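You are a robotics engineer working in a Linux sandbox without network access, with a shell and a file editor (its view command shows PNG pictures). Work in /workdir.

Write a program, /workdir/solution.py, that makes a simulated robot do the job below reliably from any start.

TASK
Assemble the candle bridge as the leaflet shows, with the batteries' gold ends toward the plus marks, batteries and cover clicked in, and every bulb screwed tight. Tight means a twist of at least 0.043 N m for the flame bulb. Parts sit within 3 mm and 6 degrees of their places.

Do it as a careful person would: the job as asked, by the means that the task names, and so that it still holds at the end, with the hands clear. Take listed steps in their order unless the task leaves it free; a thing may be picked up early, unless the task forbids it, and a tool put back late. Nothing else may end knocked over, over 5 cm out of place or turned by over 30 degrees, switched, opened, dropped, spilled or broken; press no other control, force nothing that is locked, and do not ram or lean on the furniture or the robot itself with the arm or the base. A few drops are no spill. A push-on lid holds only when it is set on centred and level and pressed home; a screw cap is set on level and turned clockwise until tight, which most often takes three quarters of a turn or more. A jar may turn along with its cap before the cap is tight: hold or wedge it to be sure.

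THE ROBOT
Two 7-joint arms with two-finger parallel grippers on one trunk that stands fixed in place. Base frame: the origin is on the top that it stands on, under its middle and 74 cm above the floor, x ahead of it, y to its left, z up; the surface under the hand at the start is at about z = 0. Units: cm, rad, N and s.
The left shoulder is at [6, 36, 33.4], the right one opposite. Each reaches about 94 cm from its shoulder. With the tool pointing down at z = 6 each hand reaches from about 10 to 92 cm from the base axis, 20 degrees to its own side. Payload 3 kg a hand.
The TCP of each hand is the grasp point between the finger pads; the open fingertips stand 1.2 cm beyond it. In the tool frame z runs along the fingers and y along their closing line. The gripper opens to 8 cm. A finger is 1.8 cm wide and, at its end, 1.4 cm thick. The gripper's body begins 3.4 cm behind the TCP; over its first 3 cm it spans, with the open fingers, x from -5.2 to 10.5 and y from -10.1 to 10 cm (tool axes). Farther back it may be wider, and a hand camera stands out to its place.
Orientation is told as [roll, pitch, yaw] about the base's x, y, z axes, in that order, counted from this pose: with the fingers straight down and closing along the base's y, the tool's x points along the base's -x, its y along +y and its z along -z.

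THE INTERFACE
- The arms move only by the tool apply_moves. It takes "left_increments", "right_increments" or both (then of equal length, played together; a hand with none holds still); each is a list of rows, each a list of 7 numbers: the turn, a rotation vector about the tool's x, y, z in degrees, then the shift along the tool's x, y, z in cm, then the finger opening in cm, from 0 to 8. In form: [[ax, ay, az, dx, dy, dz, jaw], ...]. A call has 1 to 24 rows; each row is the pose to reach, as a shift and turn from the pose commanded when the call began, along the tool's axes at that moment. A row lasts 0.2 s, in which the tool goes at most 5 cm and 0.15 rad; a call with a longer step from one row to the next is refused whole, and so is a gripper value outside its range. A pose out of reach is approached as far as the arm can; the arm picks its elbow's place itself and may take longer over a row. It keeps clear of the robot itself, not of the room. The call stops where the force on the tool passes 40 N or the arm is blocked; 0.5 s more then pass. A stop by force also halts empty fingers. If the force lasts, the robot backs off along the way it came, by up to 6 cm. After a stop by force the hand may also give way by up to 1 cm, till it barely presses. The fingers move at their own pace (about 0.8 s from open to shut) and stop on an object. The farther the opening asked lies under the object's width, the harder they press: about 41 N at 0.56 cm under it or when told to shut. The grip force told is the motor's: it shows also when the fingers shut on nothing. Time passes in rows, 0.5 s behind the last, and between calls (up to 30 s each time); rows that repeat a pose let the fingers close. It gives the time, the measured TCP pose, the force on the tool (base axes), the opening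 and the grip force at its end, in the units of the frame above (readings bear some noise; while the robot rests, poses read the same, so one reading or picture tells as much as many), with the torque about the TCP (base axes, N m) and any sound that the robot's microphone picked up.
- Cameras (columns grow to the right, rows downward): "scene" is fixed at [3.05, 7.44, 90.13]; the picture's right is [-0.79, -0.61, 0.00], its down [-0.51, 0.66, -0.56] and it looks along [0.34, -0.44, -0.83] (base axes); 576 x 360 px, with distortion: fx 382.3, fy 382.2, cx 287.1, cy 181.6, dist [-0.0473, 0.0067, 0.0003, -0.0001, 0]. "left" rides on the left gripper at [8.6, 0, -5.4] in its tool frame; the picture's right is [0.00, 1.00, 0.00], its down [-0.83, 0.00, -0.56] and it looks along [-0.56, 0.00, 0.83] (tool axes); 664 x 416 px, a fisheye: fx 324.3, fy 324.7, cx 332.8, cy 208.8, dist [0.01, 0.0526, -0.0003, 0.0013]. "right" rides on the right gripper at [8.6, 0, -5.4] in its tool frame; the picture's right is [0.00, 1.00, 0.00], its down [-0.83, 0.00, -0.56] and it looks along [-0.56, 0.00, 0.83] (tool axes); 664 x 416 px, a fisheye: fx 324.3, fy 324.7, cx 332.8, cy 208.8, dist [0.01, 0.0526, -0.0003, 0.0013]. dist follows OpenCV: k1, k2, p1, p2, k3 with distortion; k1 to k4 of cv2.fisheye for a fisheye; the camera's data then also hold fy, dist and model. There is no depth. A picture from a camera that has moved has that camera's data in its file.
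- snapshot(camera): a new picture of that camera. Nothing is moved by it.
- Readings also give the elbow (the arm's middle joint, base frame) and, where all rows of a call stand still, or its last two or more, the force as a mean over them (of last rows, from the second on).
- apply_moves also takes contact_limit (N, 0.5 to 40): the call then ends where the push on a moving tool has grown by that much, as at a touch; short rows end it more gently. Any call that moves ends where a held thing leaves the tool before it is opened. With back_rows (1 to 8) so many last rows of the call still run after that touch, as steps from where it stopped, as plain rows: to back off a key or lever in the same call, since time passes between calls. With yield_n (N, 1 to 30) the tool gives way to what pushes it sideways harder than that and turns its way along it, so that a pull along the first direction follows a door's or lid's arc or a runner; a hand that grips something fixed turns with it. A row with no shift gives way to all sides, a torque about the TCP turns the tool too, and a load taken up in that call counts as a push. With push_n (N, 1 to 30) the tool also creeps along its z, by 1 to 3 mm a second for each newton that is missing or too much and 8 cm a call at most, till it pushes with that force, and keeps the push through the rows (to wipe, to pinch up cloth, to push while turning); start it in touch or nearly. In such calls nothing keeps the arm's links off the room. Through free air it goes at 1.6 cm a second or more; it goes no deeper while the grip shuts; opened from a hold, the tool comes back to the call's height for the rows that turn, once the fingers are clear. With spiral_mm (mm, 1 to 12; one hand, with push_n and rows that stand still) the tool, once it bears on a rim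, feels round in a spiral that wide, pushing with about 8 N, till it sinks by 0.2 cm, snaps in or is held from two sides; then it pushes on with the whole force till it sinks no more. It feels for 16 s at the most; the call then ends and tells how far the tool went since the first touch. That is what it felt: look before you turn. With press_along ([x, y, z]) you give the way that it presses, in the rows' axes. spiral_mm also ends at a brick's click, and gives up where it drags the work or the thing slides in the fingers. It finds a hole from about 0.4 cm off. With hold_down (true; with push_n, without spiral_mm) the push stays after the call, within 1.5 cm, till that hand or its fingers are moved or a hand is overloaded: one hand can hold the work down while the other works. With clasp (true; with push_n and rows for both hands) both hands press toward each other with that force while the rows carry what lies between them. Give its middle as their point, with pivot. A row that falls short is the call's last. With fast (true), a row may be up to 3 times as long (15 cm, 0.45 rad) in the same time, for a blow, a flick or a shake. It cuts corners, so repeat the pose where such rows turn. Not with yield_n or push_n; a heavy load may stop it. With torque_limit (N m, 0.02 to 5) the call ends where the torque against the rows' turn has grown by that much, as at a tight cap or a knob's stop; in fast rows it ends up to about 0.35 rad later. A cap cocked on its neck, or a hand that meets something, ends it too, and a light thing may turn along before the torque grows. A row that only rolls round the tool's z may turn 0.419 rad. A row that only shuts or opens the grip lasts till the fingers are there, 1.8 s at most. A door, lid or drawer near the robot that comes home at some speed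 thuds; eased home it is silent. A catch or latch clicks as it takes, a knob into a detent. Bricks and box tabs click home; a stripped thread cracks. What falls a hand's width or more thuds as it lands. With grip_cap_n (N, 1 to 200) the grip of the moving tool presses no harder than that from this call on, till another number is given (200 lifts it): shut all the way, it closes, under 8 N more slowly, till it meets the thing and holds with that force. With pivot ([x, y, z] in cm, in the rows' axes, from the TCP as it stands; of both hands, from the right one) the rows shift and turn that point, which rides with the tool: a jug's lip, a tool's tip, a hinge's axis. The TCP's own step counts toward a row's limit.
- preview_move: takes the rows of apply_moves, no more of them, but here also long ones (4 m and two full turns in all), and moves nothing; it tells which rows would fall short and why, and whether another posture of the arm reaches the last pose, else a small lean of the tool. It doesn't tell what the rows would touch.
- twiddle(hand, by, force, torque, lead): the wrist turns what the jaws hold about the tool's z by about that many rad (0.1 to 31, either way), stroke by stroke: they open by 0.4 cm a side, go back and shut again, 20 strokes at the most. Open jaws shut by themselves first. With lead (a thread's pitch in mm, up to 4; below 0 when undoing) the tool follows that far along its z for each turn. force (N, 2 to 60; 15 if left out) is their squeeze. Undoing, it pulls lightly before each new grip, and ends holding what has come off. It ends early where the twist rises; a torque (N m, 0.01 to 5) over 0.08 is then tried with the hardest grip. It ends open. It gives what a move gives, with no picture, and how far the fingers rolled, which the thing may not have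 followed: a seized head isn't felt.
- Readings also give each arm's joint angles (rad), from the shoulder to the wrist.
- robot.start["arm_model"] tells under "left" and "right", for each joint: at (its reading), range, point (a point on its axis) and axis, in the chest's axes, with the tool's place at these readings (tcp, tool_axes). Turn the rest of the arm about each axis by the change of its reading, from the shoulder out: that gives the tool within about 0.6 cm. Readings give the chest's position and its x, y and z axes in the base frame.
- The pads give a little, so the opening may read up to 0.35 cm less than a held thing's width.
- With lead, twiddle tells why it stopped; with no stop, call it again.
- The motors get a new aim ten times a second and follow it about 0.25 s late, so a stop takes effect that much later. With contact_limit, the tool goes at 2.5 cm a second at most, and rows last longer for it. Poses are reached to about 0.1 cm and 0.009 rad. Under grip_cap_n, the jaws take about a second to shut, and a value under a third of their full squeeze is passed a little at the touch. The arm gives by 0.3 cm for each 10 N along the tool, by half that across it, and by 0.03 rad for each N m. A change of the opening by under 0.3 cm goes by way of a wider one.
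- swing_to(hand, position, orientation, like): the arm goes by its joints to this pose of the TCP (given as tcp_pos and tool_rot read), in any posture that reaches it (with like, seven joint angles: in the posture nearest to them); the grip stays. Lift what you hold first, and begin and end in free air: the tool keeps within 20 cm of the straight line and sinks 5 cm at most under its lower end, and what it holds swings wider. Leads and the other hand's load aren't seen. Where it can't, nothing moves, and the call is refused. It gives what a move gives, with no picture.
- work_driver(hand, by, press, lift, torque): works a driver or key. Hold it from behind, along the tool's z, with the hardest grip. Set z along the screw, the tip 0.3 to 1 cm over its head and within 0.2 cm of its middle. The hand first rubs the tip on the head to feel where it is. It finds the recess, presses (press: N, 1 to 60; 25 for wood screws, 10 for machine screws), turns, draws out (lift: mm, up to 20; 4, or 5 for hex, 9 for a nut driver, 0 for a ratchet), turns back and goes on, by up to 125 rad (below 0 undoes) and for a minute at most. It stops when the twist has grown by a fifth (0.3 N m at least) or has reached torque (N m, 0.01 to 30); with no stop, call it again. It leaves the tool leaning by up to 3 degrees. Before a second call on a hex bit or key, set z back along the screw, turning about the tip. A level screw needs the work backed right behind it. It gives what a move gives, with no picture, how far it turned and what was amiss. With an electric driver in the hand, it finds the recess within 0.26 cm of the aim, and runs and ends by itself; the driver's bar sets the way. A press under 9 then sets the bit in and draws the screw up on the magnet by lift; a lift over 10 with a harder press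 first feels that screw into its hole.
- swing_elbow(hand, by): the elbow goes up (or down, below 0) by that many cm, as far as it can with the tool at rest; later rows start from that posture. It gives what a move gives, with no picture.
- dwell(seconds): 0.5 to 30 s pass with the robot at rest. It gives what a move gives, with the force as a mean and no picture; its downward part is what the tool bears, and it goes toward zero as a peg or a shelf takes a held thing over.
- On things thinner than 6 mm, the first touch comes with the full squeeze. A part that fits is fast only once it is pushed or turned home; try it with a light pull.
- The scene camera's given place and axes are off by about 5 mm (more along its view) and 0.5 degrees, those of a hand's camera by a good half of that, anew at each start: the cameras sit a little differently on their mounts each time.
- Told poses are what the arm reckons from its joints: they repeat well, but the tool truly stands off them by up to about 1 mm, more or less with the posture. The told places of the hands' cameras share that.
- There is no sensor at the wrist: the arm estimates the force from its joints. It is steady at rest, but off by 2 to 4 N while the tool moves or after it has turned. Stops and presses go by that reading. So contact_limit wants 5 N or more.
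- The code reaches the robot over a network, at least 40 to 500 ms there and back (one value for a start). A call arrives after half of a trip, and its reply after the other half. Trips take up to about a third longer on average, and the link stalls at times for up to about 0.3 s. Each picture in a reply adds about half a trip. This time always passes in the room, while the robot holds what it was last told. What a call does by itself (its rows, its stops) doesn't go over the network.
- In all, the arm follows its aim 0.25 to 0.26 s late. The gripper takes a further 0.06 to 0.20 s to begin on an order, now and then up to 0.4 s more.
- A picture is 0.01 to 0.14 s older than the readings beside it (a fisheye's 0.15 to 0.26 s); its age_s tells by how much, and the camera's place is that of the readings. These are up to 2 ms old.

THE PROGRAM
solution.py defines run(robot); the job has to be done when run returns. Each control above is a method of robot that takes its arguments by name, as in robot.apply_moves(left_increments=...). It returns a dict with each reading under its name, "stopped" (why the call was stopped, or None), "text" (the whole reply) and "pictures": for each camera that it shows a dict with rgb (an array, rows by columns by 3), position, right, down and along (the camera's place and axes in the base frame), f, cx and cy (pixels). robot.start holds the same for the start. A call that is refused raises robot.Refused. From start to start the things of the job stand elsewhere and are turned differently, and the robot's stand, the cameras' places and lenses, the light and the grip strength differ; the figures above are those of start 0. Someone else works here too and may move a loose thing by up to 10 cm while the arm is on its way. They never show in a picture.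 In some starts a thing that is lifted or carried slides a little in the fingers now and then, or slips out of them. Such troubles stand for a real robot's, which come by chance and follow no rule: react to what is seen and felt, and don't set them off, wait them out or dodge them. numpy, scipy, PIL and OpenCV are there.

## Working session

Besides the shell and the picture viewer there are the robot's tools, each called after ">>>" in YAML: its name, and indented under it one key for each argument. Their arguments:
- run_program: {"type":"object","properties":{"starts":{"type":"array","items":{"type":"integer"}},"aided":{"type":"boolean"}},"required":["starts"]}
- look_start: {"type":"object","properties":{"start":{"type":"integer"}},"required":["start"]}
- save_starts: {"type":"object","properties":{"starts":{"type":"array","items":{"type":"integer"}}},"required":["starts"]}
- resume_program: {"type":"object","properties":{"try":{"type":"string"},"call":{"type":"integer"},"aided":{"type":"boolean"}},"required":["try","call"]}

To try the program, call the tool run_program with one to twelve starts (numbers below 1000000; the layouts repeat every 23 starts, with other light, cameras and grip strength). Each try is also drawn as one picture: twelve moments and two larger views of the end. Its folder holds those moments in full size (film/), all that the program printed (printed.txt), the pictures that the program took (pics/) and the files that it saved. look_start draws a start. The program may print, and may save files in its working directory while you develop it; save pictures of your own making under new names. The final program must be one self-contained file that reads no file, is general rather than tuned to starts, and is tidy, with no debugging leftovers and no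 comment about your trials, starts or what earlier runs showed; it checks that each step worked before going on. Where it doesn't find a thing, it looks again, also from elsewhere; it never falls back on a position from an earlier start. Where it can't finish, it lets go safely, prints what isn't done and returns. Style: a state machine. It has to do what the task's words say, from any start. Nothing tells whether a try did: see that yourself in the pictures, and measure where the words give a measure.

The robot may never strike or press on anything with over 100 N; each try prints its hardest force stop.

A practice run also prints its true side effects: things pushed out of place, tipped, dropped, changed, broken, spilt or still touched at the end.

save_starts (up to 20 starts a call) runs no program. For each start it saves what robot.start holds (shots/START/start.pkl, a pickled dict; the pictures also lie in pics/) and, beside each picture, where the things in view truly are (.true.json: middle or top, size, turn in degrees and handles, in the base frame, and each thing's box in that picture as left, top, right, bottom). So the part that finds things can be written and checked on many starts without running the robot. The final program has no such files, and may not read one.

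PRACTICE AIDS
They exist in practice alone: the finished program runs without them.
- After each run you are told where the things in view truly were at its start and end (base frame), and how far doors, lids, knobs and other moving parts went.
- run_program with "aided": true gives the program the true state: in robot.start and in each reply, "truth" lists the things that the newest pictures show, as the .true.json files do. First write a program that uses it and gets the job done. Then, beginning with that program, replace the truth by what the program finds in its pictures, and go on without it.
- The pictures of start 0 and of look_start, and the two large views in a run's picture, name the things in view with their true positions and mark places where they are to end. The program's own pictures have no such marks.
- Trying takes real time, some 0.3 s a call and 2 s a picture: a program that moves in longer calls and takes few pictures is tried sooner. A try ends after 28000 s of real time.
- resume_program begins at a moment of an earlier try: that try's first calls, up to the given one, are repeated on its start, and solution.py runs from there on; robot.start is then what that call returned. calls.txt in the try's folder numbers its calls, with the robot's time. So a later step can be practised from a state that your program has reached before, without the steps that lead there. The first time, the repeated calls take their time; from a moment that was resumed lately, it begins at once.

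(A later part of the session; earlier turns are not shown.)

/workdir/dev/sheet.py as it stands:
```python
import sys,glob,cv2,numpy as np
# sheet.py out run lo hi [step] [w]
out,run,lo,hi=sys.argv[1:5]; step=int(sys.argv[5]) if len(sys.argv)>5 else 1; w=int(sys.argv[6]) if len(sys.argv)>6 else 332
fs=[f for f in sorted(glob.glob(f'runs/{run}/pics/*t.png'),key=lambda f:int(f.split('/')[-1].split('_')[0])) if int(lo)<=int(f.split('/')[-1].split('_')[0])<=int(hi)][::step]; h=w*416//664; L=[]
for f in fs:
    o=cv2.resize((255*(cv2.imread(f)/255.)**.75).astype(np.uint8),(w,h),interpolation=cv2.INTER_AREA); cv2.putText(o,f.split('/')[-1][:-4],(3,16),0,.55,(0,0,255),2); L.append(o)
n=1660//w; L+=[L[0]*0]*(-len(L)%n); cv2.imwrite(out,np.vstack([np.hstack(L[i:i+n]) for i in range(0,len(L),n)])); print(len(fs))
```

View /workdir/v/a.png

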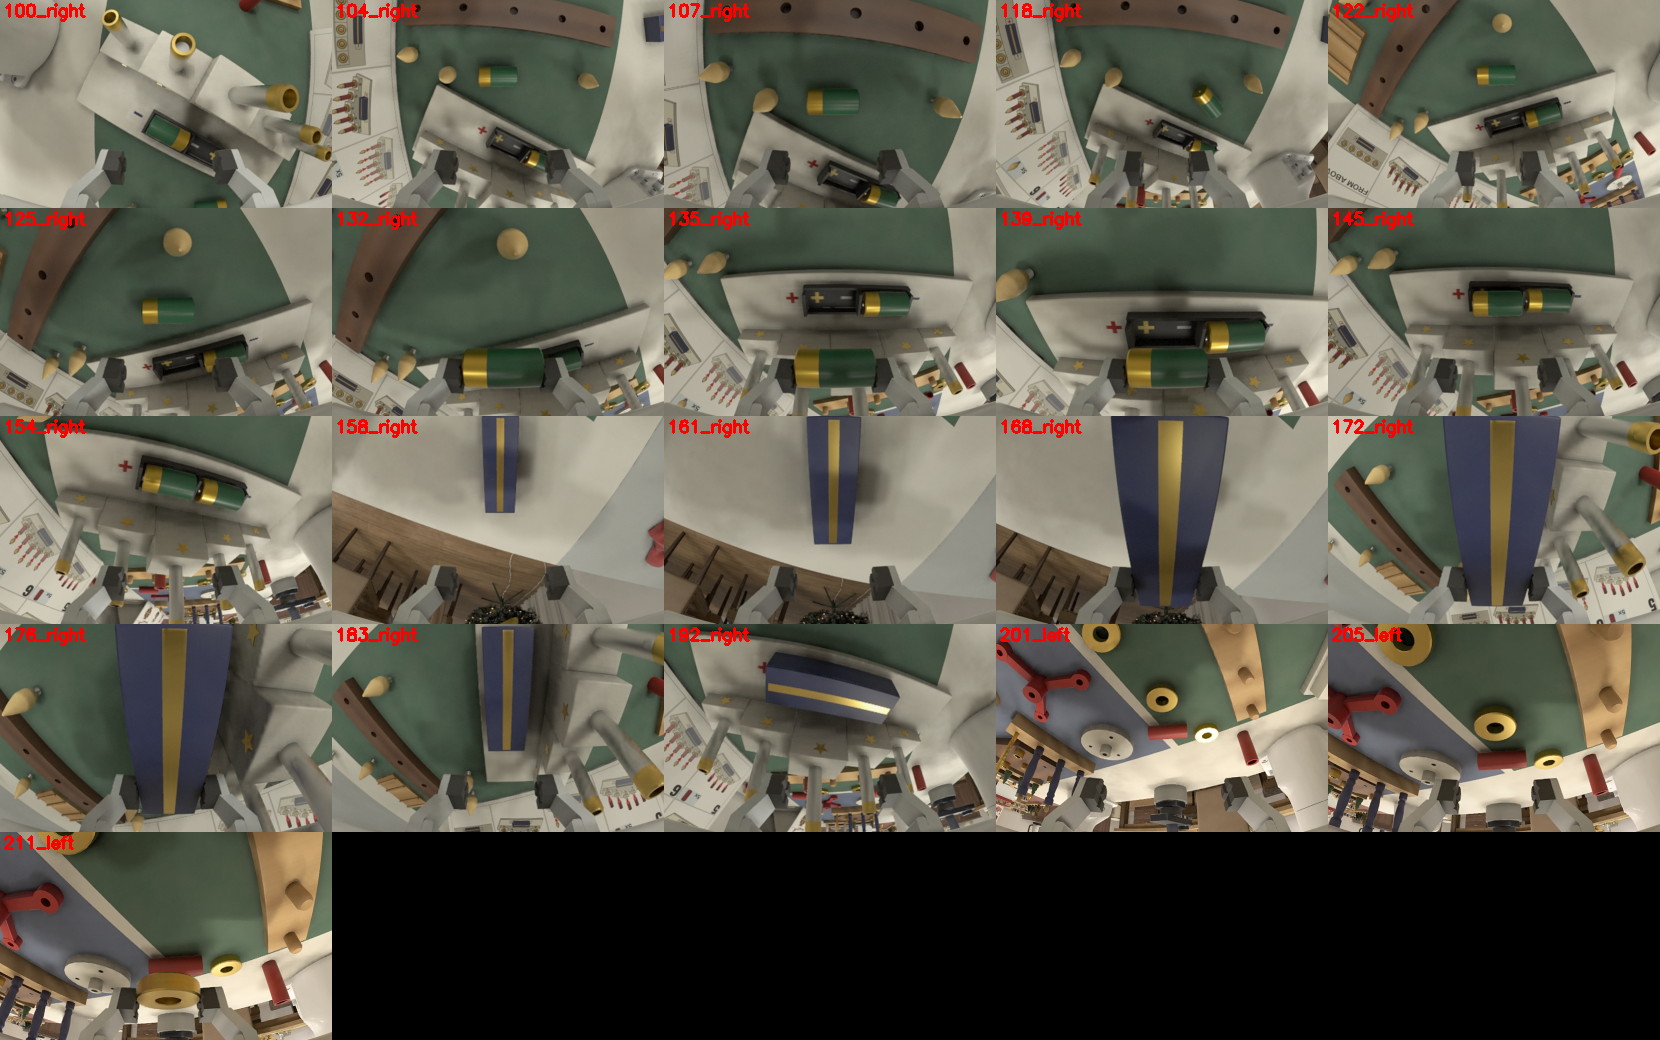

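View /workdir/v/b.png

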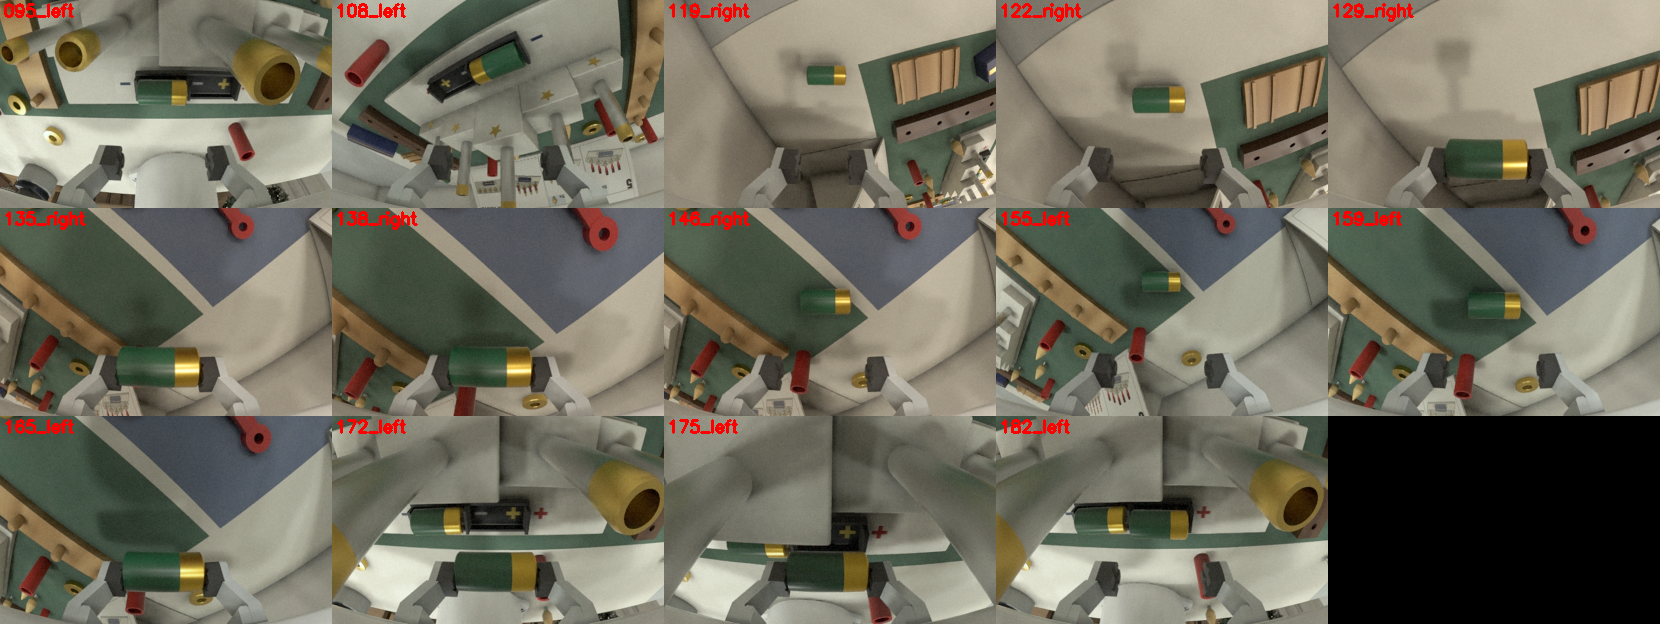

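```bash
cd /workdir; awk '$1>=818 && $1<=1000{printf "%s:%s ",$1,substr($4,1,2)}' runs/039_start207/calls.txt | cut -c1-1500; echo; awk '$1>=817 && $1<=1005 && $4=="snapshot"{printf "%s ",$1}' runs/039_start207/calls.txt; echo; python3 dev/sheet.py v/a.png 039_start207 843 1066 1 276
```

```text
818:dw 819:sn 820:sw 821:dw 822:sn 823:ap 824:dw 825:sn 826:ap 827:ap 828:ap 829:ap 830:dw 831:sn 832:sw 833:sw 834:dw 835:sn 836:ap 837:dw 838:sn 839:ap 840:ap 841:ap 842:ap 843:dw 844:sn 845:sw 846:sw 847:sw 848:sw 849:sw 850:sw 851:ap 852:ap 853:ap 854:tw 855:ap 856:tw 857:ap 858:dw 859:sn 860:sw 861:dw 862:sn 863:sw 864:dw 865:sn 866:ap 867:dw 868:sn 869:ap 870:ap 871:ap 872:ap 873:dw 874:sn 875:dw 876:ap 877:ap 878:sw 879:dw 880:sn 881:sw 882:dw 883:sn 884:sw 885:sw 886:sw 887:sw 888:dw 889:sn 890:sw 891:dw 892:sn 893:sw 894:dw 895:sn 896:sw 897:dw 898:sn 899:sw 900:dw 901:sn 902:sw 903:dw 904:sn 905:dw 906:ap 907:sw 908:dw 909:sn 910:sw 911:dw 912:sn 913:sw 914:dw 915:sn 916:sw 917:dw 918:sn 919:sw 920:dw 921:sn 922:sw 923:sw 924:sw 925:sw 926:sw 927:dw 928:sn 929:sw 930:dw 931:sn 932:dw 933:ap 934:sw 935:dw 936:sn 937:sw 938:dw 939:sn 940:sw 941:sw 942:sw 943:sw 944:dw 945:sn 946:sw 947:dw 948:sn 949:sw 950:dw 951:sn 952:sw 953:dw 954:sn 955:sw 956:dw 957:sn 958:sw 959:dw 960:sn 961:sw 962:dw 963:sn 964:dw 965:ap 966:ap 967:sw 968:dw 969:sn 970:sw 971:dw 972:sn 973:sw 974:dw 975:sn 976:sw 977:dw 978:sn 979:sw 980:dw 981:sn 982:sw 983:sw 984:sw 985:sw 986:dw 987:sn 988:sw 989:dw 990:sn 991:sw 992:dw 993:sn 994:sw 995:sw 996:ap 997:ap 998:ap 999:tw 1000:ap 

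819 822 825 831 835 838 844 859 862 865 868 874 880 883 889 892 895 898 901 904 909 912 915 918 921 928 931 936 939 945 948 951 954 957 960 963 969 972 975 978 981 987 990 993 
46
```

View /workdir/v/a.png

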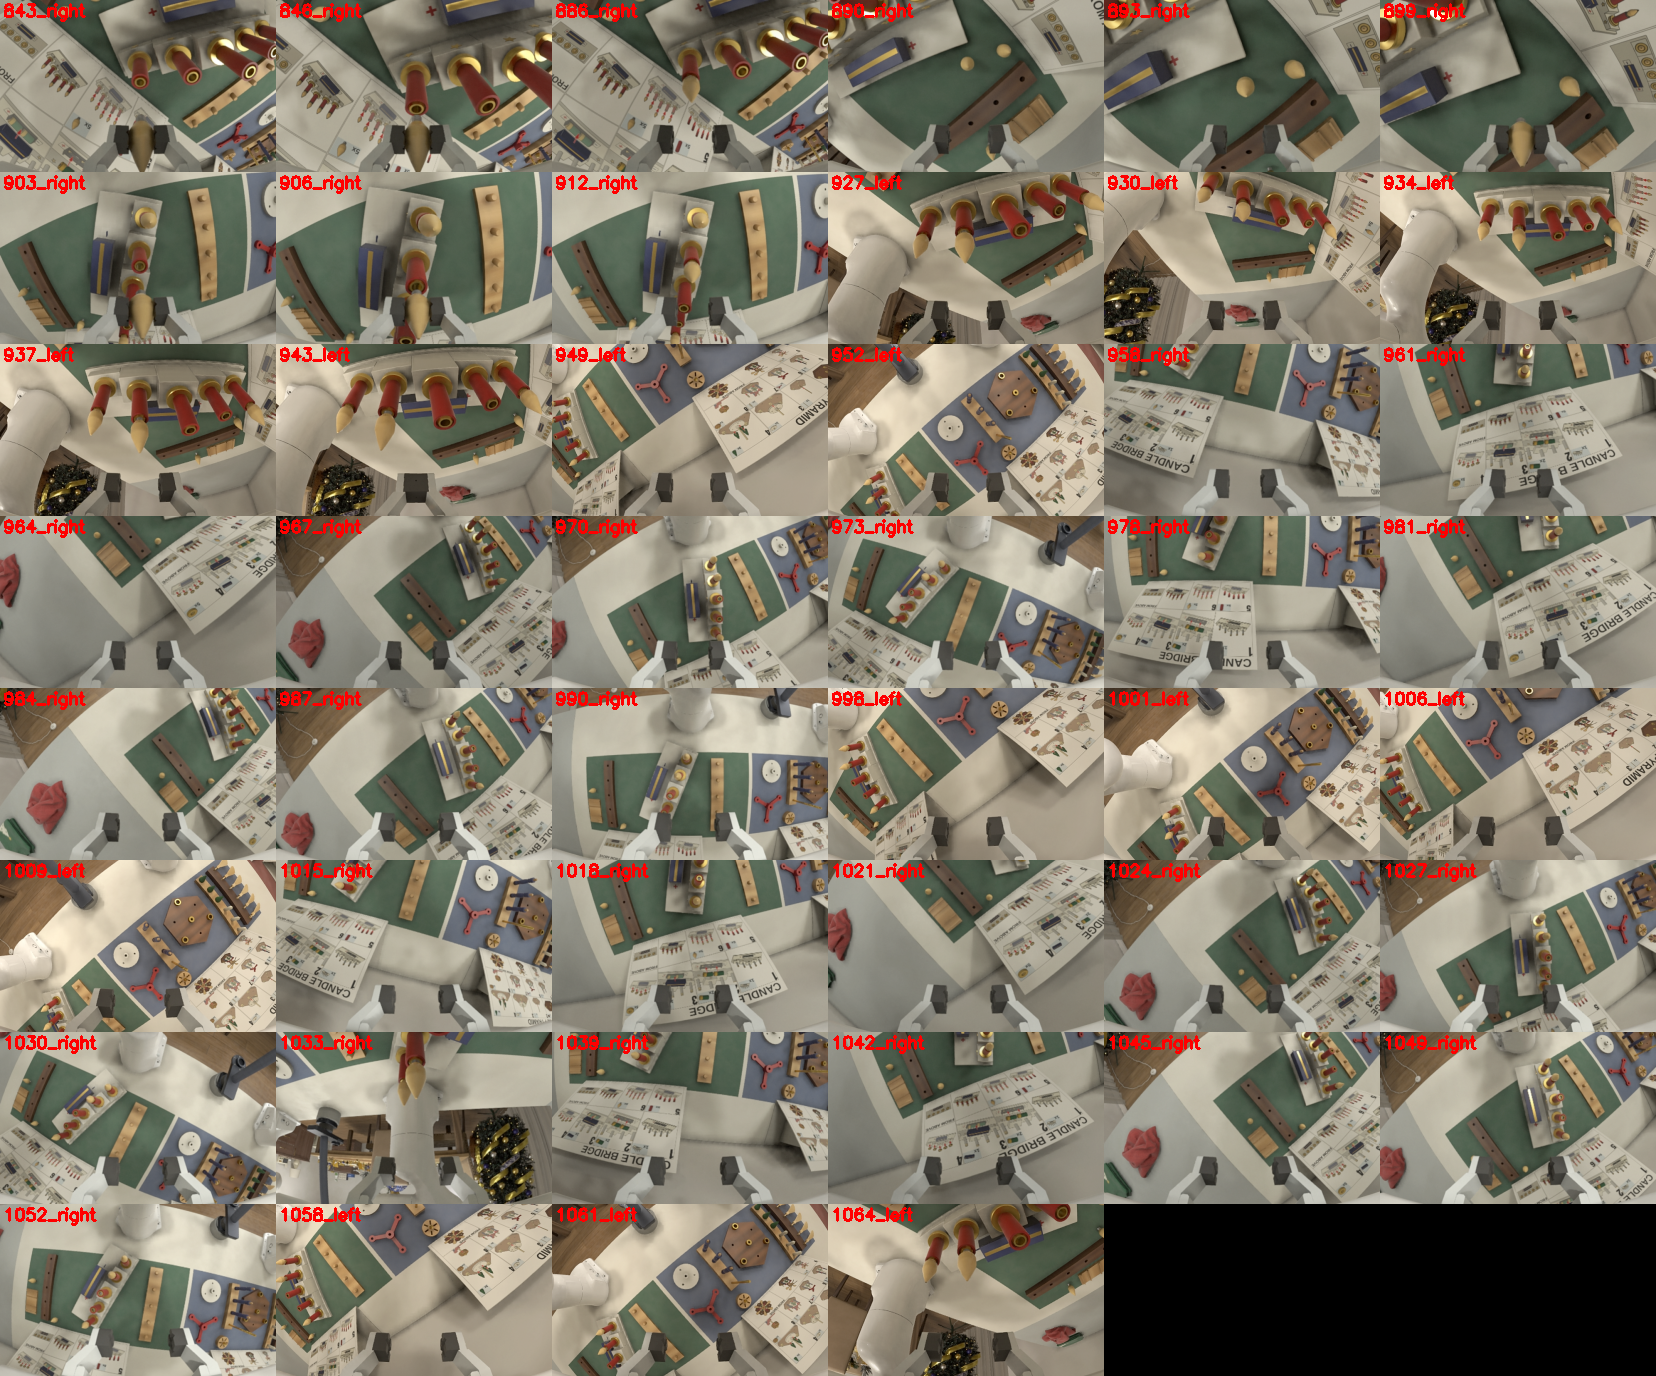

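```bash
cd /workdir; sed -n '/^class Camera/,/^class View/p' src/d_view.py | head -60; sed -n '/^def agreement/,/^def [a-z]*(/p' src/*.py; sed -n '/^def evidence/,/^def [a-z]*(/p' src/*.py; sed -n '/^def fit/,/^def agr/p' src/d_view.py | head -70
```

```text
class Camera:
    """A hand's fisheye camera: its lens, its tint, and how it sits on the tool."""

    def __init__(self, picture, tool):
        u, _, vt = np.linalg.svd(np.array([picture["right"], picture["down"], picture["along"]]).T)
        self.told = self.mount = tool.inverse().times(Pose(vec(*picture["position"]), u @ vt))
        self.focal, self.centre = vec(picture["f"], picture["fy"]), vec(picture["cx"], picture["cy"])
        angles = np.linspace(0, 1.6, 800)
        self.lens = angles, angles * np.polyval([*picture["dist"][::-1], 1], angles ** 2)
        self.tints = []


class View:
def agreement(thing, views, others):
    """The share of the thing's edges that the views show right where they are expected."""
    traces = [found for found in (trace(view, thing, others, 3) for view in views) if found]
    places, strengths = np.hstack([np.zeros((2, 0)), *(found.match(np.zeros(len(found.points)), 1.5) for found in traces)])
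    return np.sum((np.abs(places) < 1) & (strengths > 0.15)) / (len(places) + 8)


def at_rest(thing, slack):
    """The nearest pose in which the thing rests squarely, if it is within so many rad of one."""
    for stance in stances(thing.kind):
        rolls = thing.kind.is_round and stance is LYING
        up = thing.pose.R @ (unit(thing.pose.R[2] * vec(1, 1, 0)) if rolls else stance[2])
        if thing.kind in (BATTERY, RING, SLEEVE) and up[2] < 0:
            up = -up
        if up[2] > np.cos(slack):
            return Pose(thing.pose.p, from_rotvec(cross(up, UP) / np.sinc(np.arccos(min(up[2], 1)) / np.pi)) @ thing.pose.R)


def refine(thing, views, others, span=8):
def evidence(thing, views, others):
    """How well edges and colours show the thing at its pose, from 0 to about 1; None if nothing would."""
    traces = [found for found in (trace(view, thing, others, 1) for view in views) if found]
    if not traces:
        return None
    strength = np.concatenate([found.strength.max(1) for found in traces]).mean()
    drop = np.concatenate([found.drop[found.coloured].max(1) for found in traces])
    colours = likeness(thing.kind, thing.pose.p[None], thing.pose.R[None], views, others)[0]
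    if thing.kind is COVER:
        colours *= top_agrees(thing, views, others)
    return np.sqrt(colours) * strength * drop.sum() / (len(drop) + 10)


def agreement(thing, views, others):
def fit(thing, views, spread, others=(), span=8, rough=True):
    """Moves the thing onto its edges in the views; `spread` is how far it may be off in shift and turn."""
    spread = vec(*spread)
    moved = np.zeros(6)
    for reach in ((span, 4) if rough else (4, 3)):
        traces = [found for found in (trace(view, thing, others, reach) for view in views) if found]
        if not traces:
            return False
        gains = [motion_gains(found, thing.pose.p) * spread for found in traces]
        step = solve(traces, gains, search(traces, gains) if rough else np.zeros(6), -moved)
        thing.pose = thing.pose.nudged(step * spread)
        if rough and thing.kind is COVER:
            slide(thing, views, others)
        moved, rough = moved + step, False
    return True


def pad_trace(view, span):
    """The edges of the two dark pads."""
    edges = []
    for mirror, (start, end, outward) in itertools.product((vec(1, 1, 1), vec(1, -1, 1)), PAD_EDGES):
        edges += [np.array([point + vec(0, view.opening / 2, 0), unit(end - start), outward]) * mirror
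                  for point in np.linspace(start, end, 8)]
    points, tangents, outward = np.moveaxis(np.array(edges) @ view.tool.R.T, 1, 0)
    return Trace(view, points + view.tool.p, tangents, outward, np.array(["black"] * len(edges)), span)


def mount_gains(found):
    """Pixels by which each edge moves for a shift and a turn of the camera on its tool."""
    return -(motion_gains(found, found.view.pose.p).reshape(-1, 3) @ found.view.tool.R).reshape(-1, 6)


def calibrate(views, bridge):
    """Sets each camera's mount so that the pads and the bridge appear where they do."""
    mount_spread, arm_spread = np.repeat([0.25, 0.005], 3), np.repeat([0.04, 0.001], 3)
    bridge_spread = vec(0.5, 0.5, 0.1, 0, 0, 0.02)
    cameras = list({view.camera: None for view in views})
    for camera in cameras:
        traces = [pad_trace(view, 24) for view in views if view.camera is camera][:4]
        step = search(traces, [0.2 * mount_gains(found)[:, :3] for found in traces], rounds=5, count=2000)
        camera.mount = camera.mount.shifted(0.2 * step)
    fit(bridge, views, bridge_spread, span=12)
    moved = np.zeros((1 + len(cameras) + len(views), 6))
    for windows in ((4, 3, 2), (2, 1.4, 1), (1.4, 1)):
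        traces, gains = [], []
        for number, view in enumerate(views, 1 + len(cameras)):
            for found, on_bridge in ((pad_trace(view, 5), False), (trace(view, bridge, span=5), True)):
                if found:
                    gain = np.zeros((len(found.points), *moved.shape))
                    gain[:, 0] = on_bridge * bridge_spread * motion_gains(found, bridge.pose.p)
                    gain[:, 1 + cameras.index(view.camera)] = mount_spread * mount_gains(found)
                    gain[:, number] = on_bridge * arm_spread * mount_gains(found)
                    traces.append(found)
                    gains.append(gain.reshape(len(gain), -1))
        steps = solve(traces, gains, np.zeros(moved.size), -moved.ravel(), windows).reshape(-1, 6)
        moved[:1 + len(cameras)] += steps[:1 + len(cameras)]
        bridge.pose = bridge.pose.nudged(steps[0] * bridge_spread)
        for camera, step in zip(cameras, steps[1:]):
            camera.mount = camera.mount.nudged(step * mount_spread)
```

```bash
cd /workdir; ls; cmp solution.py dev/clean_039.py && echo same; wc -l solution.py src/*
```

```text
__pycache__
dbg.txt
dev
pics
runs
shots
solution.py
src
start0
v
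same
  2188 solution.py
   135 src/a_head.py
   134 src/b_kin.py
    44 src/c2_hand.py
   143 src/c_shapes.py
   294 src/d_view.py
   164 src/e_find.py
    67 src/f_table.py
   146 src/g_scene.py
   491 src/h_plan.py
   113 src/i_hand.py
   457 src/j_job.py
  4376 total
```

```bash
cd /workdir; cat src/j_job.py
```

```text
# ---------------------------------------------------------------- the job

SEEN = 0.2
# Where else to try a part that sits up on the rim of its seat: along the camera's view and across it.
SECOND_TRIES = [(0, 0), (0, 0), (0.2, 0), (-0.2, 0), (0, 0.2), (0, -0.2)]
MOST_SURVEYS, MOST_TROUBLES = 5, 30   # surveys for one seat, troubles in all

State = enum.Enum("State", "SURVEY CHOOSE DRAG LOOK PICK CARRY ALIGN INSERT RELEASE CHECK PRESS SCREW RECOVER FINISH")


def survey_poses(middle, number):
    """Hands and poses from which the cameras see the workplace; they differ from one survey to the next."""
    shift = vec(np.sin(2.4 * number), np.cos(2.4 * number)) * (3, 7) * (number > 0)
    for x, z, pitch, offsets in ((55, 40, 0.3, (40, 14, -14, -40)), (33, 42, 0.58, (-38, -13, 13, 38))):
        for offset in offsets:
            place = vec(x, middle + offset) + shift
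            name = "left" if place[1] > (-12 if offset == max(offsets) else 0) else "right"
            yield name, Pose(vec(*place, z), tool_axes(np.clip(heading(place - BASES[name]), -0.7, 0.7), pitch))


def unseen_table(middle):
    """What the arms keep clear of before the first survey: a table whose wall stands just beyond that survey's poses."""
    mat = Thing(MAT, level_pose(31, middle, 0, 0))
    return Scene(Thing(BRIDGE, mat.pose), mat, leaflet_at(mat, 0))


def near(place, radius):
    return lambda places: norm((places - place)[..., :2]) < radius


class Job:
    """The state machine: each state is a method that does one step and names the next state."""

    def __init__(self, robot):
        self.link = Link(robot)
        self.hands = {name: Hand(self.link, name) for name in HANDS}
        self.hand = self.hands["left"]
        self.middle = np.mean([hand.pose.p[1] for hand in self.hands.values()])
        self.scene = None
        self.planner = Planner(unseen_table(self.middle), {name: hand.arm for name, hand in self.hands.items()})
        self.seat = self.transfer = self.haul = self.stance = None
        self.support = self.goal = None   # what the held part is to be laid on, and its pose in that thing's frame
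        self.grasp = None                 # the held part's pose in the tool's frame, as gripped or after a slide
        self.height = None                # of the part over its seat, as last seen
        self.bridge_drags = 3             # tries that are left for dragging the bridge
        self.surveys = self.idle_surveys = self.troubles = self.carries = self.misses = 0

    def run(self):
        state = State.SURVEY
        while state is not State.FINISH and self.troubles < MOST_TROUBLES:
            try:
                state = self.step(state)
            except (Trouble, ValueError, IndexError) as trouble:   # the latter two where a fit or a plan comes to nothing
                print(f"{state.name.lower()}: {trouble}")
                self.troubles += 1
                state = State.CHOOSE if state is State.RECOVER and self.scene else State.RECOVER
        self.step(State.FINISH)

    @property
    def held(self):
        return self.transfer and self.hands[self.transfer.pick.hand].held

    def step(self, state):
        return getattr(self, state.name.lower())()

    # ------------------------------------------------------------ moving

    def use(self, name):
        """Takes a hand into work, with the other one out of its way."""
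        for other in HANDS:
            if other != name:
                self.park(other)
        self.hand = self.hands[name]

    def park(self, name):
        self.hand = self.hands[name]
        arm = self.hand.arm
        if np.abs(self.hand.q - arm.parked).max() > 0.25:
            self.travel(arm.pose(arm.parked), arm.parked)

    def travel(self, pose, q=None):
        hand = self.hand
        if q is None:
            (q,), (strain,) = hand.arm.easiest(*stacked([pose]))
            if strain == np.inf:
                raise Trouble("no posture reaches that pose")
        points = hand_points(hand.name, hand.opening)
        if hand.held:
            points = np.vstack([points, hand.held.pose.apply(hand.held.kind.hull)])
        route = Route(self.planner, hand.name, hand.q, q, points).find()
        if not route:
            raise Trouble("no clear route")
        for posture in route[:-1]:
            hand.swing(posture)
        hand.swing(q, pose)

    def farthest(self, q, start, ends):
        """The first of the ends that the arm reaches straight from the start, and its posture there."""
        for end in ends:
            posture = self.planner.along(self.hand.name, q, start, end)
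            if posture is not None:
                return end, posture
        return ends[-1], None

    def approach(self, stance, outposts):
        """Travels to the first of the outposts from which the hand can go straight on to the stance."""
        self.use(stance.hand)
        self.stance = stance
        self.travel(*self.farthest(stance.q, stance.pose, [*outposts, stance.before]))

    def withdraw(self, height):
        """Rises by that much, or as far as there is room."""
        pose = self.hand.pose
        ends = [pose.raised(share * height) for share in (1, 0.8, 0.6, 0.4)]
        self.hand.play(line([pose, self.farthest(self.hand.q, pose, [*ends, pose.raised(2)])[0]], 2.0))

    # ------------------------------------------------------------ seeing

    def shows(self, views, thing, *but):
        """Faint colours will do where the edges are right."""
        others = self.scene.things(thing, *but)
        return (evidence(thing, views, others) or 0) > (0.04 if agreement(thing, views, others) > 0.6 else SEEN)

    def locate_bridge(self, views):
        bridge = self.scene.bridge
        for attempt in range(4):
            if attempt == 1:
                found = candidates(BRIDGE, views, [self.scene.leaflet], near(bridge.pose.p, 16), 3)
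            if attempt and not found:
                break
            guess = found.pop(0) if attempt else Thing(BRIDGE, bridge.pose)
            before, bridge.pose = bridge.pose, guess.pose
            fit(bridge, views, (0.3, 0.3, 0.08, 0, 0, 0.015), self.scene.things(bridge), span=10)
            if agreement(bridge, views, self.scene.things(bridge)) > 0.48:
                return True
            bridge.pose = before
        self.scene.stale = True
        raise Trouble("the bridge is not to be seen at its place")

    def locate(self, thing, views):
        """Fits a thing anew, and tells whether it was found; if it isn't about where it was, it is looked for round about."""
        return self.locate_bridge(views) if thing is self.scene.bridge else self.locate_part(thing, views)

    def locate_part(self, part, views):
        others, place = self.scene.things(part), part.pose.p
        if refine(part, views, others) and self.shows(views[-1:], part):
            return True
        for found in find(part.kind, 1, views[-1:], others, near(place, 14), SEEN):
            part.pose = found.pose
            return True
        self.scene.loose.remove(part)
        self.scene.stale = True
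        return False

    def locate_held(self, view):
        """Fits the part in the fingers, where it may have slid down or swung a little."""
        held = self.held
        if abs(self.hand.opening - self.transfer.grip.width) > 0.5:
            raise Trouble(f"the {held.kind.name} has left the fingers")
        part = Thing(held.kind, view.tool.times(self.grasp))
        fit(part, [View(view.rgb, view.camera, view.tool, view.opening)], (0.04, 0.04, 0.3, 0.02, 0.02, 0), span=10)
        held.pose = view.tool.inverse().times(part.pose)
        if held.pose.gap(self.grasp)[0] > 0.2:
            self.grasp = held.pose

    def height_on_seat(self, part, views):
        """How high the views show the part over its seat; None unless it is squarely there."""
        seated = part.pose = self.scene.part_at(self.seat).pose
        fit(part, views, (0.1, 0.1, 0.4, 0.03, 0.03, 0.03), self.scene.things(self.seat), span=16)
        offset, askew = part.pose.p - seated.p, norm(to_rotvec(motion(part.kind, seated, part.pose).R))
        if self.shows(views, part, self.seat) and norm(offset[:2]) < 0.4 and askew < (0.1 if self.seat.fast else 0.2):
            return offset[2]

    # ------------------------------------------------------------ the states

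    def survey(self):
        """Looks over the whole workplace and takes stock."""
        if self.idle_surveys == MOST_SURVEYS:
            return State.FINISH
        views, working = [], self.hand
        for name, pose in sorted(survey_poses(self.middle, self.surveys), key=lambda entry: entry[0] != working.name):
            with contextlib.suppress(Trouble):
                self.use(name)
                self.travel(pose)
                views.append(self.hand.look())
                self.hand.camera.tints.append(table_tint(views[-1].rgb))
        self.surveys += 1
        self.idle_surveys += 1
        if self.scene:
            self.locate_bridge(views)
            self.seat.filled = self.seat.filled or self.shows(views, self.scene.part_at(self.seat))
        else:
            bridges = candidates(BRIDGE, views, [], lambda places: np.abs(places[:, 0] - 32) < 40) if views else []
            if not bridges:
                return State.SURVEY
            calibrate(views, bridges[0])
            mat = find_mat(views)
            self.scene = Scene(bridges[0], mat, find_leaflet(views, mat))
            self.planner = Planner(self.scene, self.planner.arms)
        self.scene.take_stock(views, self.held)
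        return State.CHOOSE

    def choose(self):
        """Takes up the leaflet's next step, and plans how a part gets there."""
        self.stance = None
        self.seat = next((seat for seat in self.scene.seats if not seat.done), None)
        if not self.seat:
            return State.FINISH
        if self.scene.stale:
            return State.SURVEY
        if self.held:
            return State.CARRY
        if self.seat.filled:
            return State.CHECK
        if self.bridge_drags:
            self.bridge_drags -= 1
            self.haul = self.planner.bridge_drag(self.hand.name)
            if self.haul:
                return State.DRAG
            self.bridge_drags = 0
        self.transfer = self.planner.next_transfer(self.seat)
        if self.transfer:
            return State.LOOK
        self.planner.forgive()
        self.haul = self.planner.next_drag(self.seat)
        if self.haul:
            return State.DRAG
        print(f"no way to the {self.seat.name} yet")
        return State.SURVEY

    def drag(self):
        """Takes hold of the bridge's middle post or of a loose part, and draws it to where there is more room."""
        thing, stance, opening = self.haul
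        thing.set_aside += 1
        self.approach(stance, [stance.before.raised(by) for by in (6, 3)])
        hand, planned = self.hand, thing.pose.p
        hand.set_jaw(opening)
        if not self.locate(thing, [hand.look()]) or norm(thing.pose.p - planned) > 0.8:
            return State.CHOOSE
        start = stance.pose.shifted((thing.pose.p - planned) * (1, 1, 0))
        hand.move(start.raised(3))
        if hand.feel(start, 10) > 0.4:
            raise Trouble(f"the hand met something on its way to the {thing.kind.name}")
        hand.set_jaw(0, grip_cap_n=SQUEEZE[thing.kind])
        if opening and hand.opening < 1:
            raise Trouble(f"the fingers did not close on the {thing.kind.name}")
        self.bridge_drags = 0
        hand.feel(start.shifted(stance.after.p - stance.pose.p), 18)
        thing.pose = thing.pose.shifted((hand.pose.p - start.p) * (1, 1, 0))
        hand.set_jaw(opening)
        self.withdraw(7)
        self.locate(thing, [hand.look()])
        return State.CHOOSE

    def look(self):
        """Comes up to the part and measures it from close by."""
        part, grip, pick = self.transfer.part, self.transfer.grip, self.transfer.pick
        self.approach(pick, [pick.pose.backed(by) for by in (13, 10, 7)])
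        self.hand.jaw, planned, views = grip.opening, part.pose, []
        for by in (min(7, pick.pose.gap(self.hand.pose)[0]), 4):
            views.append(self.hand.look())
            if not self.locate(part, views):
                self.planner.shun(pick)
                return State.CHOOSE
            tool = motion(part.kind, planned, part.pose).times(pick.pose)
            distance, angle = pick.pose.gap(tool)
            if distance > 1.5 or angle > 0.3 or not self.planner.has_room(pick.hand, tool, grip.opening, part):
                return State.CHOOSE
            self.stance = pick._replace(pose=tool)
            self.hand.move(tool.backed(by))
        return State.PICK

    def pick(self):
        """Closes the fingers on the part and lifts it."""
        hand, part, grip = self.hand, self.transfer.part, self.transfer.grip
        if hand.feel(self.stance.pose, 10) > 0.3:
            raise Trouble(f"the hand met something on its way to the {part.kind.name}")
        hand.set_jaw(0, grip_cap_n=SQUEEZE[part.kind])
        if abs(hand.opening - grip.width) > 0.4:
            raise Trouble(f"the fingers closed to {hand.opening:.1f} cm at the {part.kind.name}")
        self.scene.loose.remove(part)
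        error = hand.pose.inverse().times(self.stance.pose)
        self.grasp = grip.pose.inverse().nudged(np.hstack([error.p, to_rotvec(error.R)]) * (1, 0, 1, 0, 1, 0))
        hand.held, self.carries = Thing(part.kind, self.grasp), 0
        self.withdraw(6)
        self.locate_held(hand.look())
        return State.CARRY

    def carry(self):
        """Brings the part over its place, in a stance that suits how it lies in the fingers.
        If that has come to nothing twice, the part is set aside, to be gripped anew."""
        self.use(self.transfer.pick.hand)
        self.stance = None
        self.carries += 1
        if self.carries > 2:
            self.transfer = self.transfer._replace(seat=None, goals=[])
        stance, self.support, self.goal = self.planner.placing(self.transfer, self.held)
        self.approach(stance, [stance.before.raised(by) for by in (5, 3)])
        self.misses = 0
        return State.ALIGN

    def aim(self):
        """The tool's pose at which the part is to be let go."""
        return self.support.pose.times(self.goal).times(self.held.pose.inverse())

    def align(self):
        """Measures the part in the fingers and the bridge, from higher up and from just over the place."""
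        views, hover = [], norm(self.stance.before.p - self.stance.pose.p)
        for _ in range(2):
            views.append(self.hand.look())
            self.locate_held(views[-1])
            if self.support is self.scene.bridge:
                self.locate_bridge(views)
            distance, angle = self.aim().gap(self.stance.pose)
            if distance > 1.0 or angle > 0.12 or not self.planner.has_room(self.hand.name, self.aim(), self.hand.opening):
                self.troubles += 1
                return State.CARRY
            aside = self.aim().R[:, 1]
            along, across = SECOND_TRIES[self.misses]
            self.hand.move(self.aim().raised(hover).shifted(along * cross(aside, UP) + across * aside))
        return State.INSERT

    def insert(self):
        """Lowers the part by feel; if it sits up on a rim, it is tried again a little aside."""
        hand, start = self.hand, self.hand.pose
        end = start.at_height(self.aim().p[2])
        depth = start.p[2] - end.p[2]
        gentle = start.raised(-min(depth, 1.6))
        if hand.feel(gentle, 6, 0.2) < 0.15 and depth > 1.6:
            hand.feel(end, 8, 0.2)
        if hand.pose.p[2] - end.p[2] < max(0.5 * (depth - 1), 0.3):
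            turning = self.support is self.scene.bridge and along_bulb(self.held.kind, self.held.pose.inverse())
            return State.SCREW if turning and self.free_stroke() else State.RELEASE
        hand.move(start)
        self.misses += 1
        if self.misses == len(SECOND_TRIES):
            raise Trouble(f"the {self.held.kind.name} does not go onto its place")
        return State.ALIGN

    def free_stroke(self):
        """The longest stroke that the hand has room for where it stands, or 0."""
        hand = self.hand
        ends = [end for _, end in strokes(hand.pose) if self.planner.along(hand.name, hand.q, hand.pose, end) is not None]
        return max((hand.pose.gap(end)[1] for end in ends), default=0)

    def release(self):
        """Lets go and rises; a part that was only set aside is measured where it lies."""
        part, self.hand.held = Thing(self.held.kind, self.hand.pose.times(self.held.pose)), None
        self.hand.set_jaw(self.hand.opening + 1.5 * SLACK)
        if self.support is self.scene.bridge:
            self.seat.filled = True
            self.withdraw(max(7, self.seat.entry + 1))
            return State.CHECK
        part.set_aside = self.transfer.part.set_aside + (not overturned(self.transfer.part))
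        self.scene.loose.append(part)
        self.withdraw(8)
        self.locate(part, [self.hand.look()])
        return State.CHOOSE

    def check(self):
        """Looks whether the part sits on its seat, if need be from two places, and what is left to do to it."""
        seat, part, views = self.seat, self.scene.part_at(self.seat), []
        for lift in (2, 7):
            if views or norm(self.hand.pose.p - part.pose.p) > 16:
                self.approach(self.planner.over(seat, self.hand.name, max(seat.entry, 6) + lift, LEANS[:7], 6, 0), [])
            views.append(self.hand.look())
            self.locate_bridge(views)
            self.height = self.height_on_seat(part, views)
            if self.height is not None and self.height < (0.45 if seat.fast else 1.2):
                if not seat.fast:
                    return State.SCREW if seat.kind is BULB else State.PRESS
                seat.done, self.idle_surveys, self.planner.caution = True, 0, 0.0
                print(f"done: {seat.name}")
                return State.CHOOSE
        print(f"the {seat.name} is not on its seat")
        seat.empty()
        self.scene.loose.append(part)
        self.locate(part, views)
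        return State.CHOOSE

    def press(self):
        """Presses a battery or the cover home with shut fingers."""
        top = (self.seat.kind.corners @ self.seat.pose.R[2]).max()
        stance = self.planner.over(self.seat, self.hand.name, top, LEANS[:5], 0, 2.5)
        self.approach(stance, [stance.before.raised(3)])
        hand = self.hand
        hand.set_jaw(0)
        self.link.heard = ""
        hand.move(stance.before)
        hand.feel(stance.pose.raised(-0.4), 16, 0.2)
        self.seat.fast = "snap" in self.link.heard or hand.pose.p[2] - stance.pose.p[2] < 0.2
        self.withdraw(2.5)
        hand.jaw = 6.0
        self.withdraw(5)
        if not self.seat.fast:
            raise Trouble(f"the {self.seat.name} did not click in")
        return State.CHECK

    def screw(self):
        """Turns the bulb in, stroke by stroke, till two strokes in a row meet the twist of a tight one."""
        if not self.held:
            stance = self.planner.over(self.seat, self.hand.name, self.height - 1.0, SLIGHT_LEANS, 3.2, 3.4, strokes)
            self.approach(stance, [stance.before.raised(3)])
            self.hand.set_jaw(3.2)
            self.hand.move(stance.before)
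            self.hand.feel(stance.pose, 8)
        hand, pose, stroke, tight_strokes = self.hand, self.hand.pose, self.free_stroke() or min(STROKES), 0
        hand.held, self.seat.filled = None, True
        for _ in range(int(29 / stroke)):
            rolled, tight = hand.twist(stroke)
            tight_strokes = tight_strokes + 1 if tight else 0
            if tight_strokes == 2:
                self.seat.fast = True
                break
            pose = pose.raised(-0.1 * PITCH * rolled / (2 * np.pi))
            hand.move(pose)
        self.withdraw(7)
        if not self.seat.fast:
            raise Trouble(f"the {self.seat.name} does not get tight")
        return State.CHECK

    def recover(self):
        """Gets the hand clear after a trouble, and keeps from the stance in which it came."""
        hand, stance, self.stance = self.hand, self.stance, None
        if not self.scene:
            return State.SURVEY
        if stance:
            self.planner.shun(stance)
        self.link.call("dwell", seconds=0.5)
        if hand.held and abs(hand.opening - self.transfer.grip.width) > 0.5:
            hand.held, self.scene.stale = None, True
        if not hand.held:
            hand.set_jaw(max(hand.opening + GAP, 3))
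        if hand.pose.p[2] < 24:
            self.withdraw(8)
        return State.CHOOSE

    def finish(self):
        """Lets go of what is held, takes the hands away and tells what is not done."""
        if self.held:
            with contextlib.suppress(Trouble):
                self.approach(self.transfer.pick, [])
                self.hand.feel(self.transfer.pick.pose, 6)
                self.hand.held = None
                self.hand.set_jaw(self.transfer.grip.opening)
                self.withdraw(8)
        for name in HANDS:
            with contextlib.suppress(Trouble):
                self.park(name)
        left = [seat.name for seat in (self.scene.seats if self.scene else leaflet_steps()) if not seat.done]
        print("not done: " + ", ".join(left) if left else "the candle bridge is assembled")


def run(robot):
    Job(robot).run()
```

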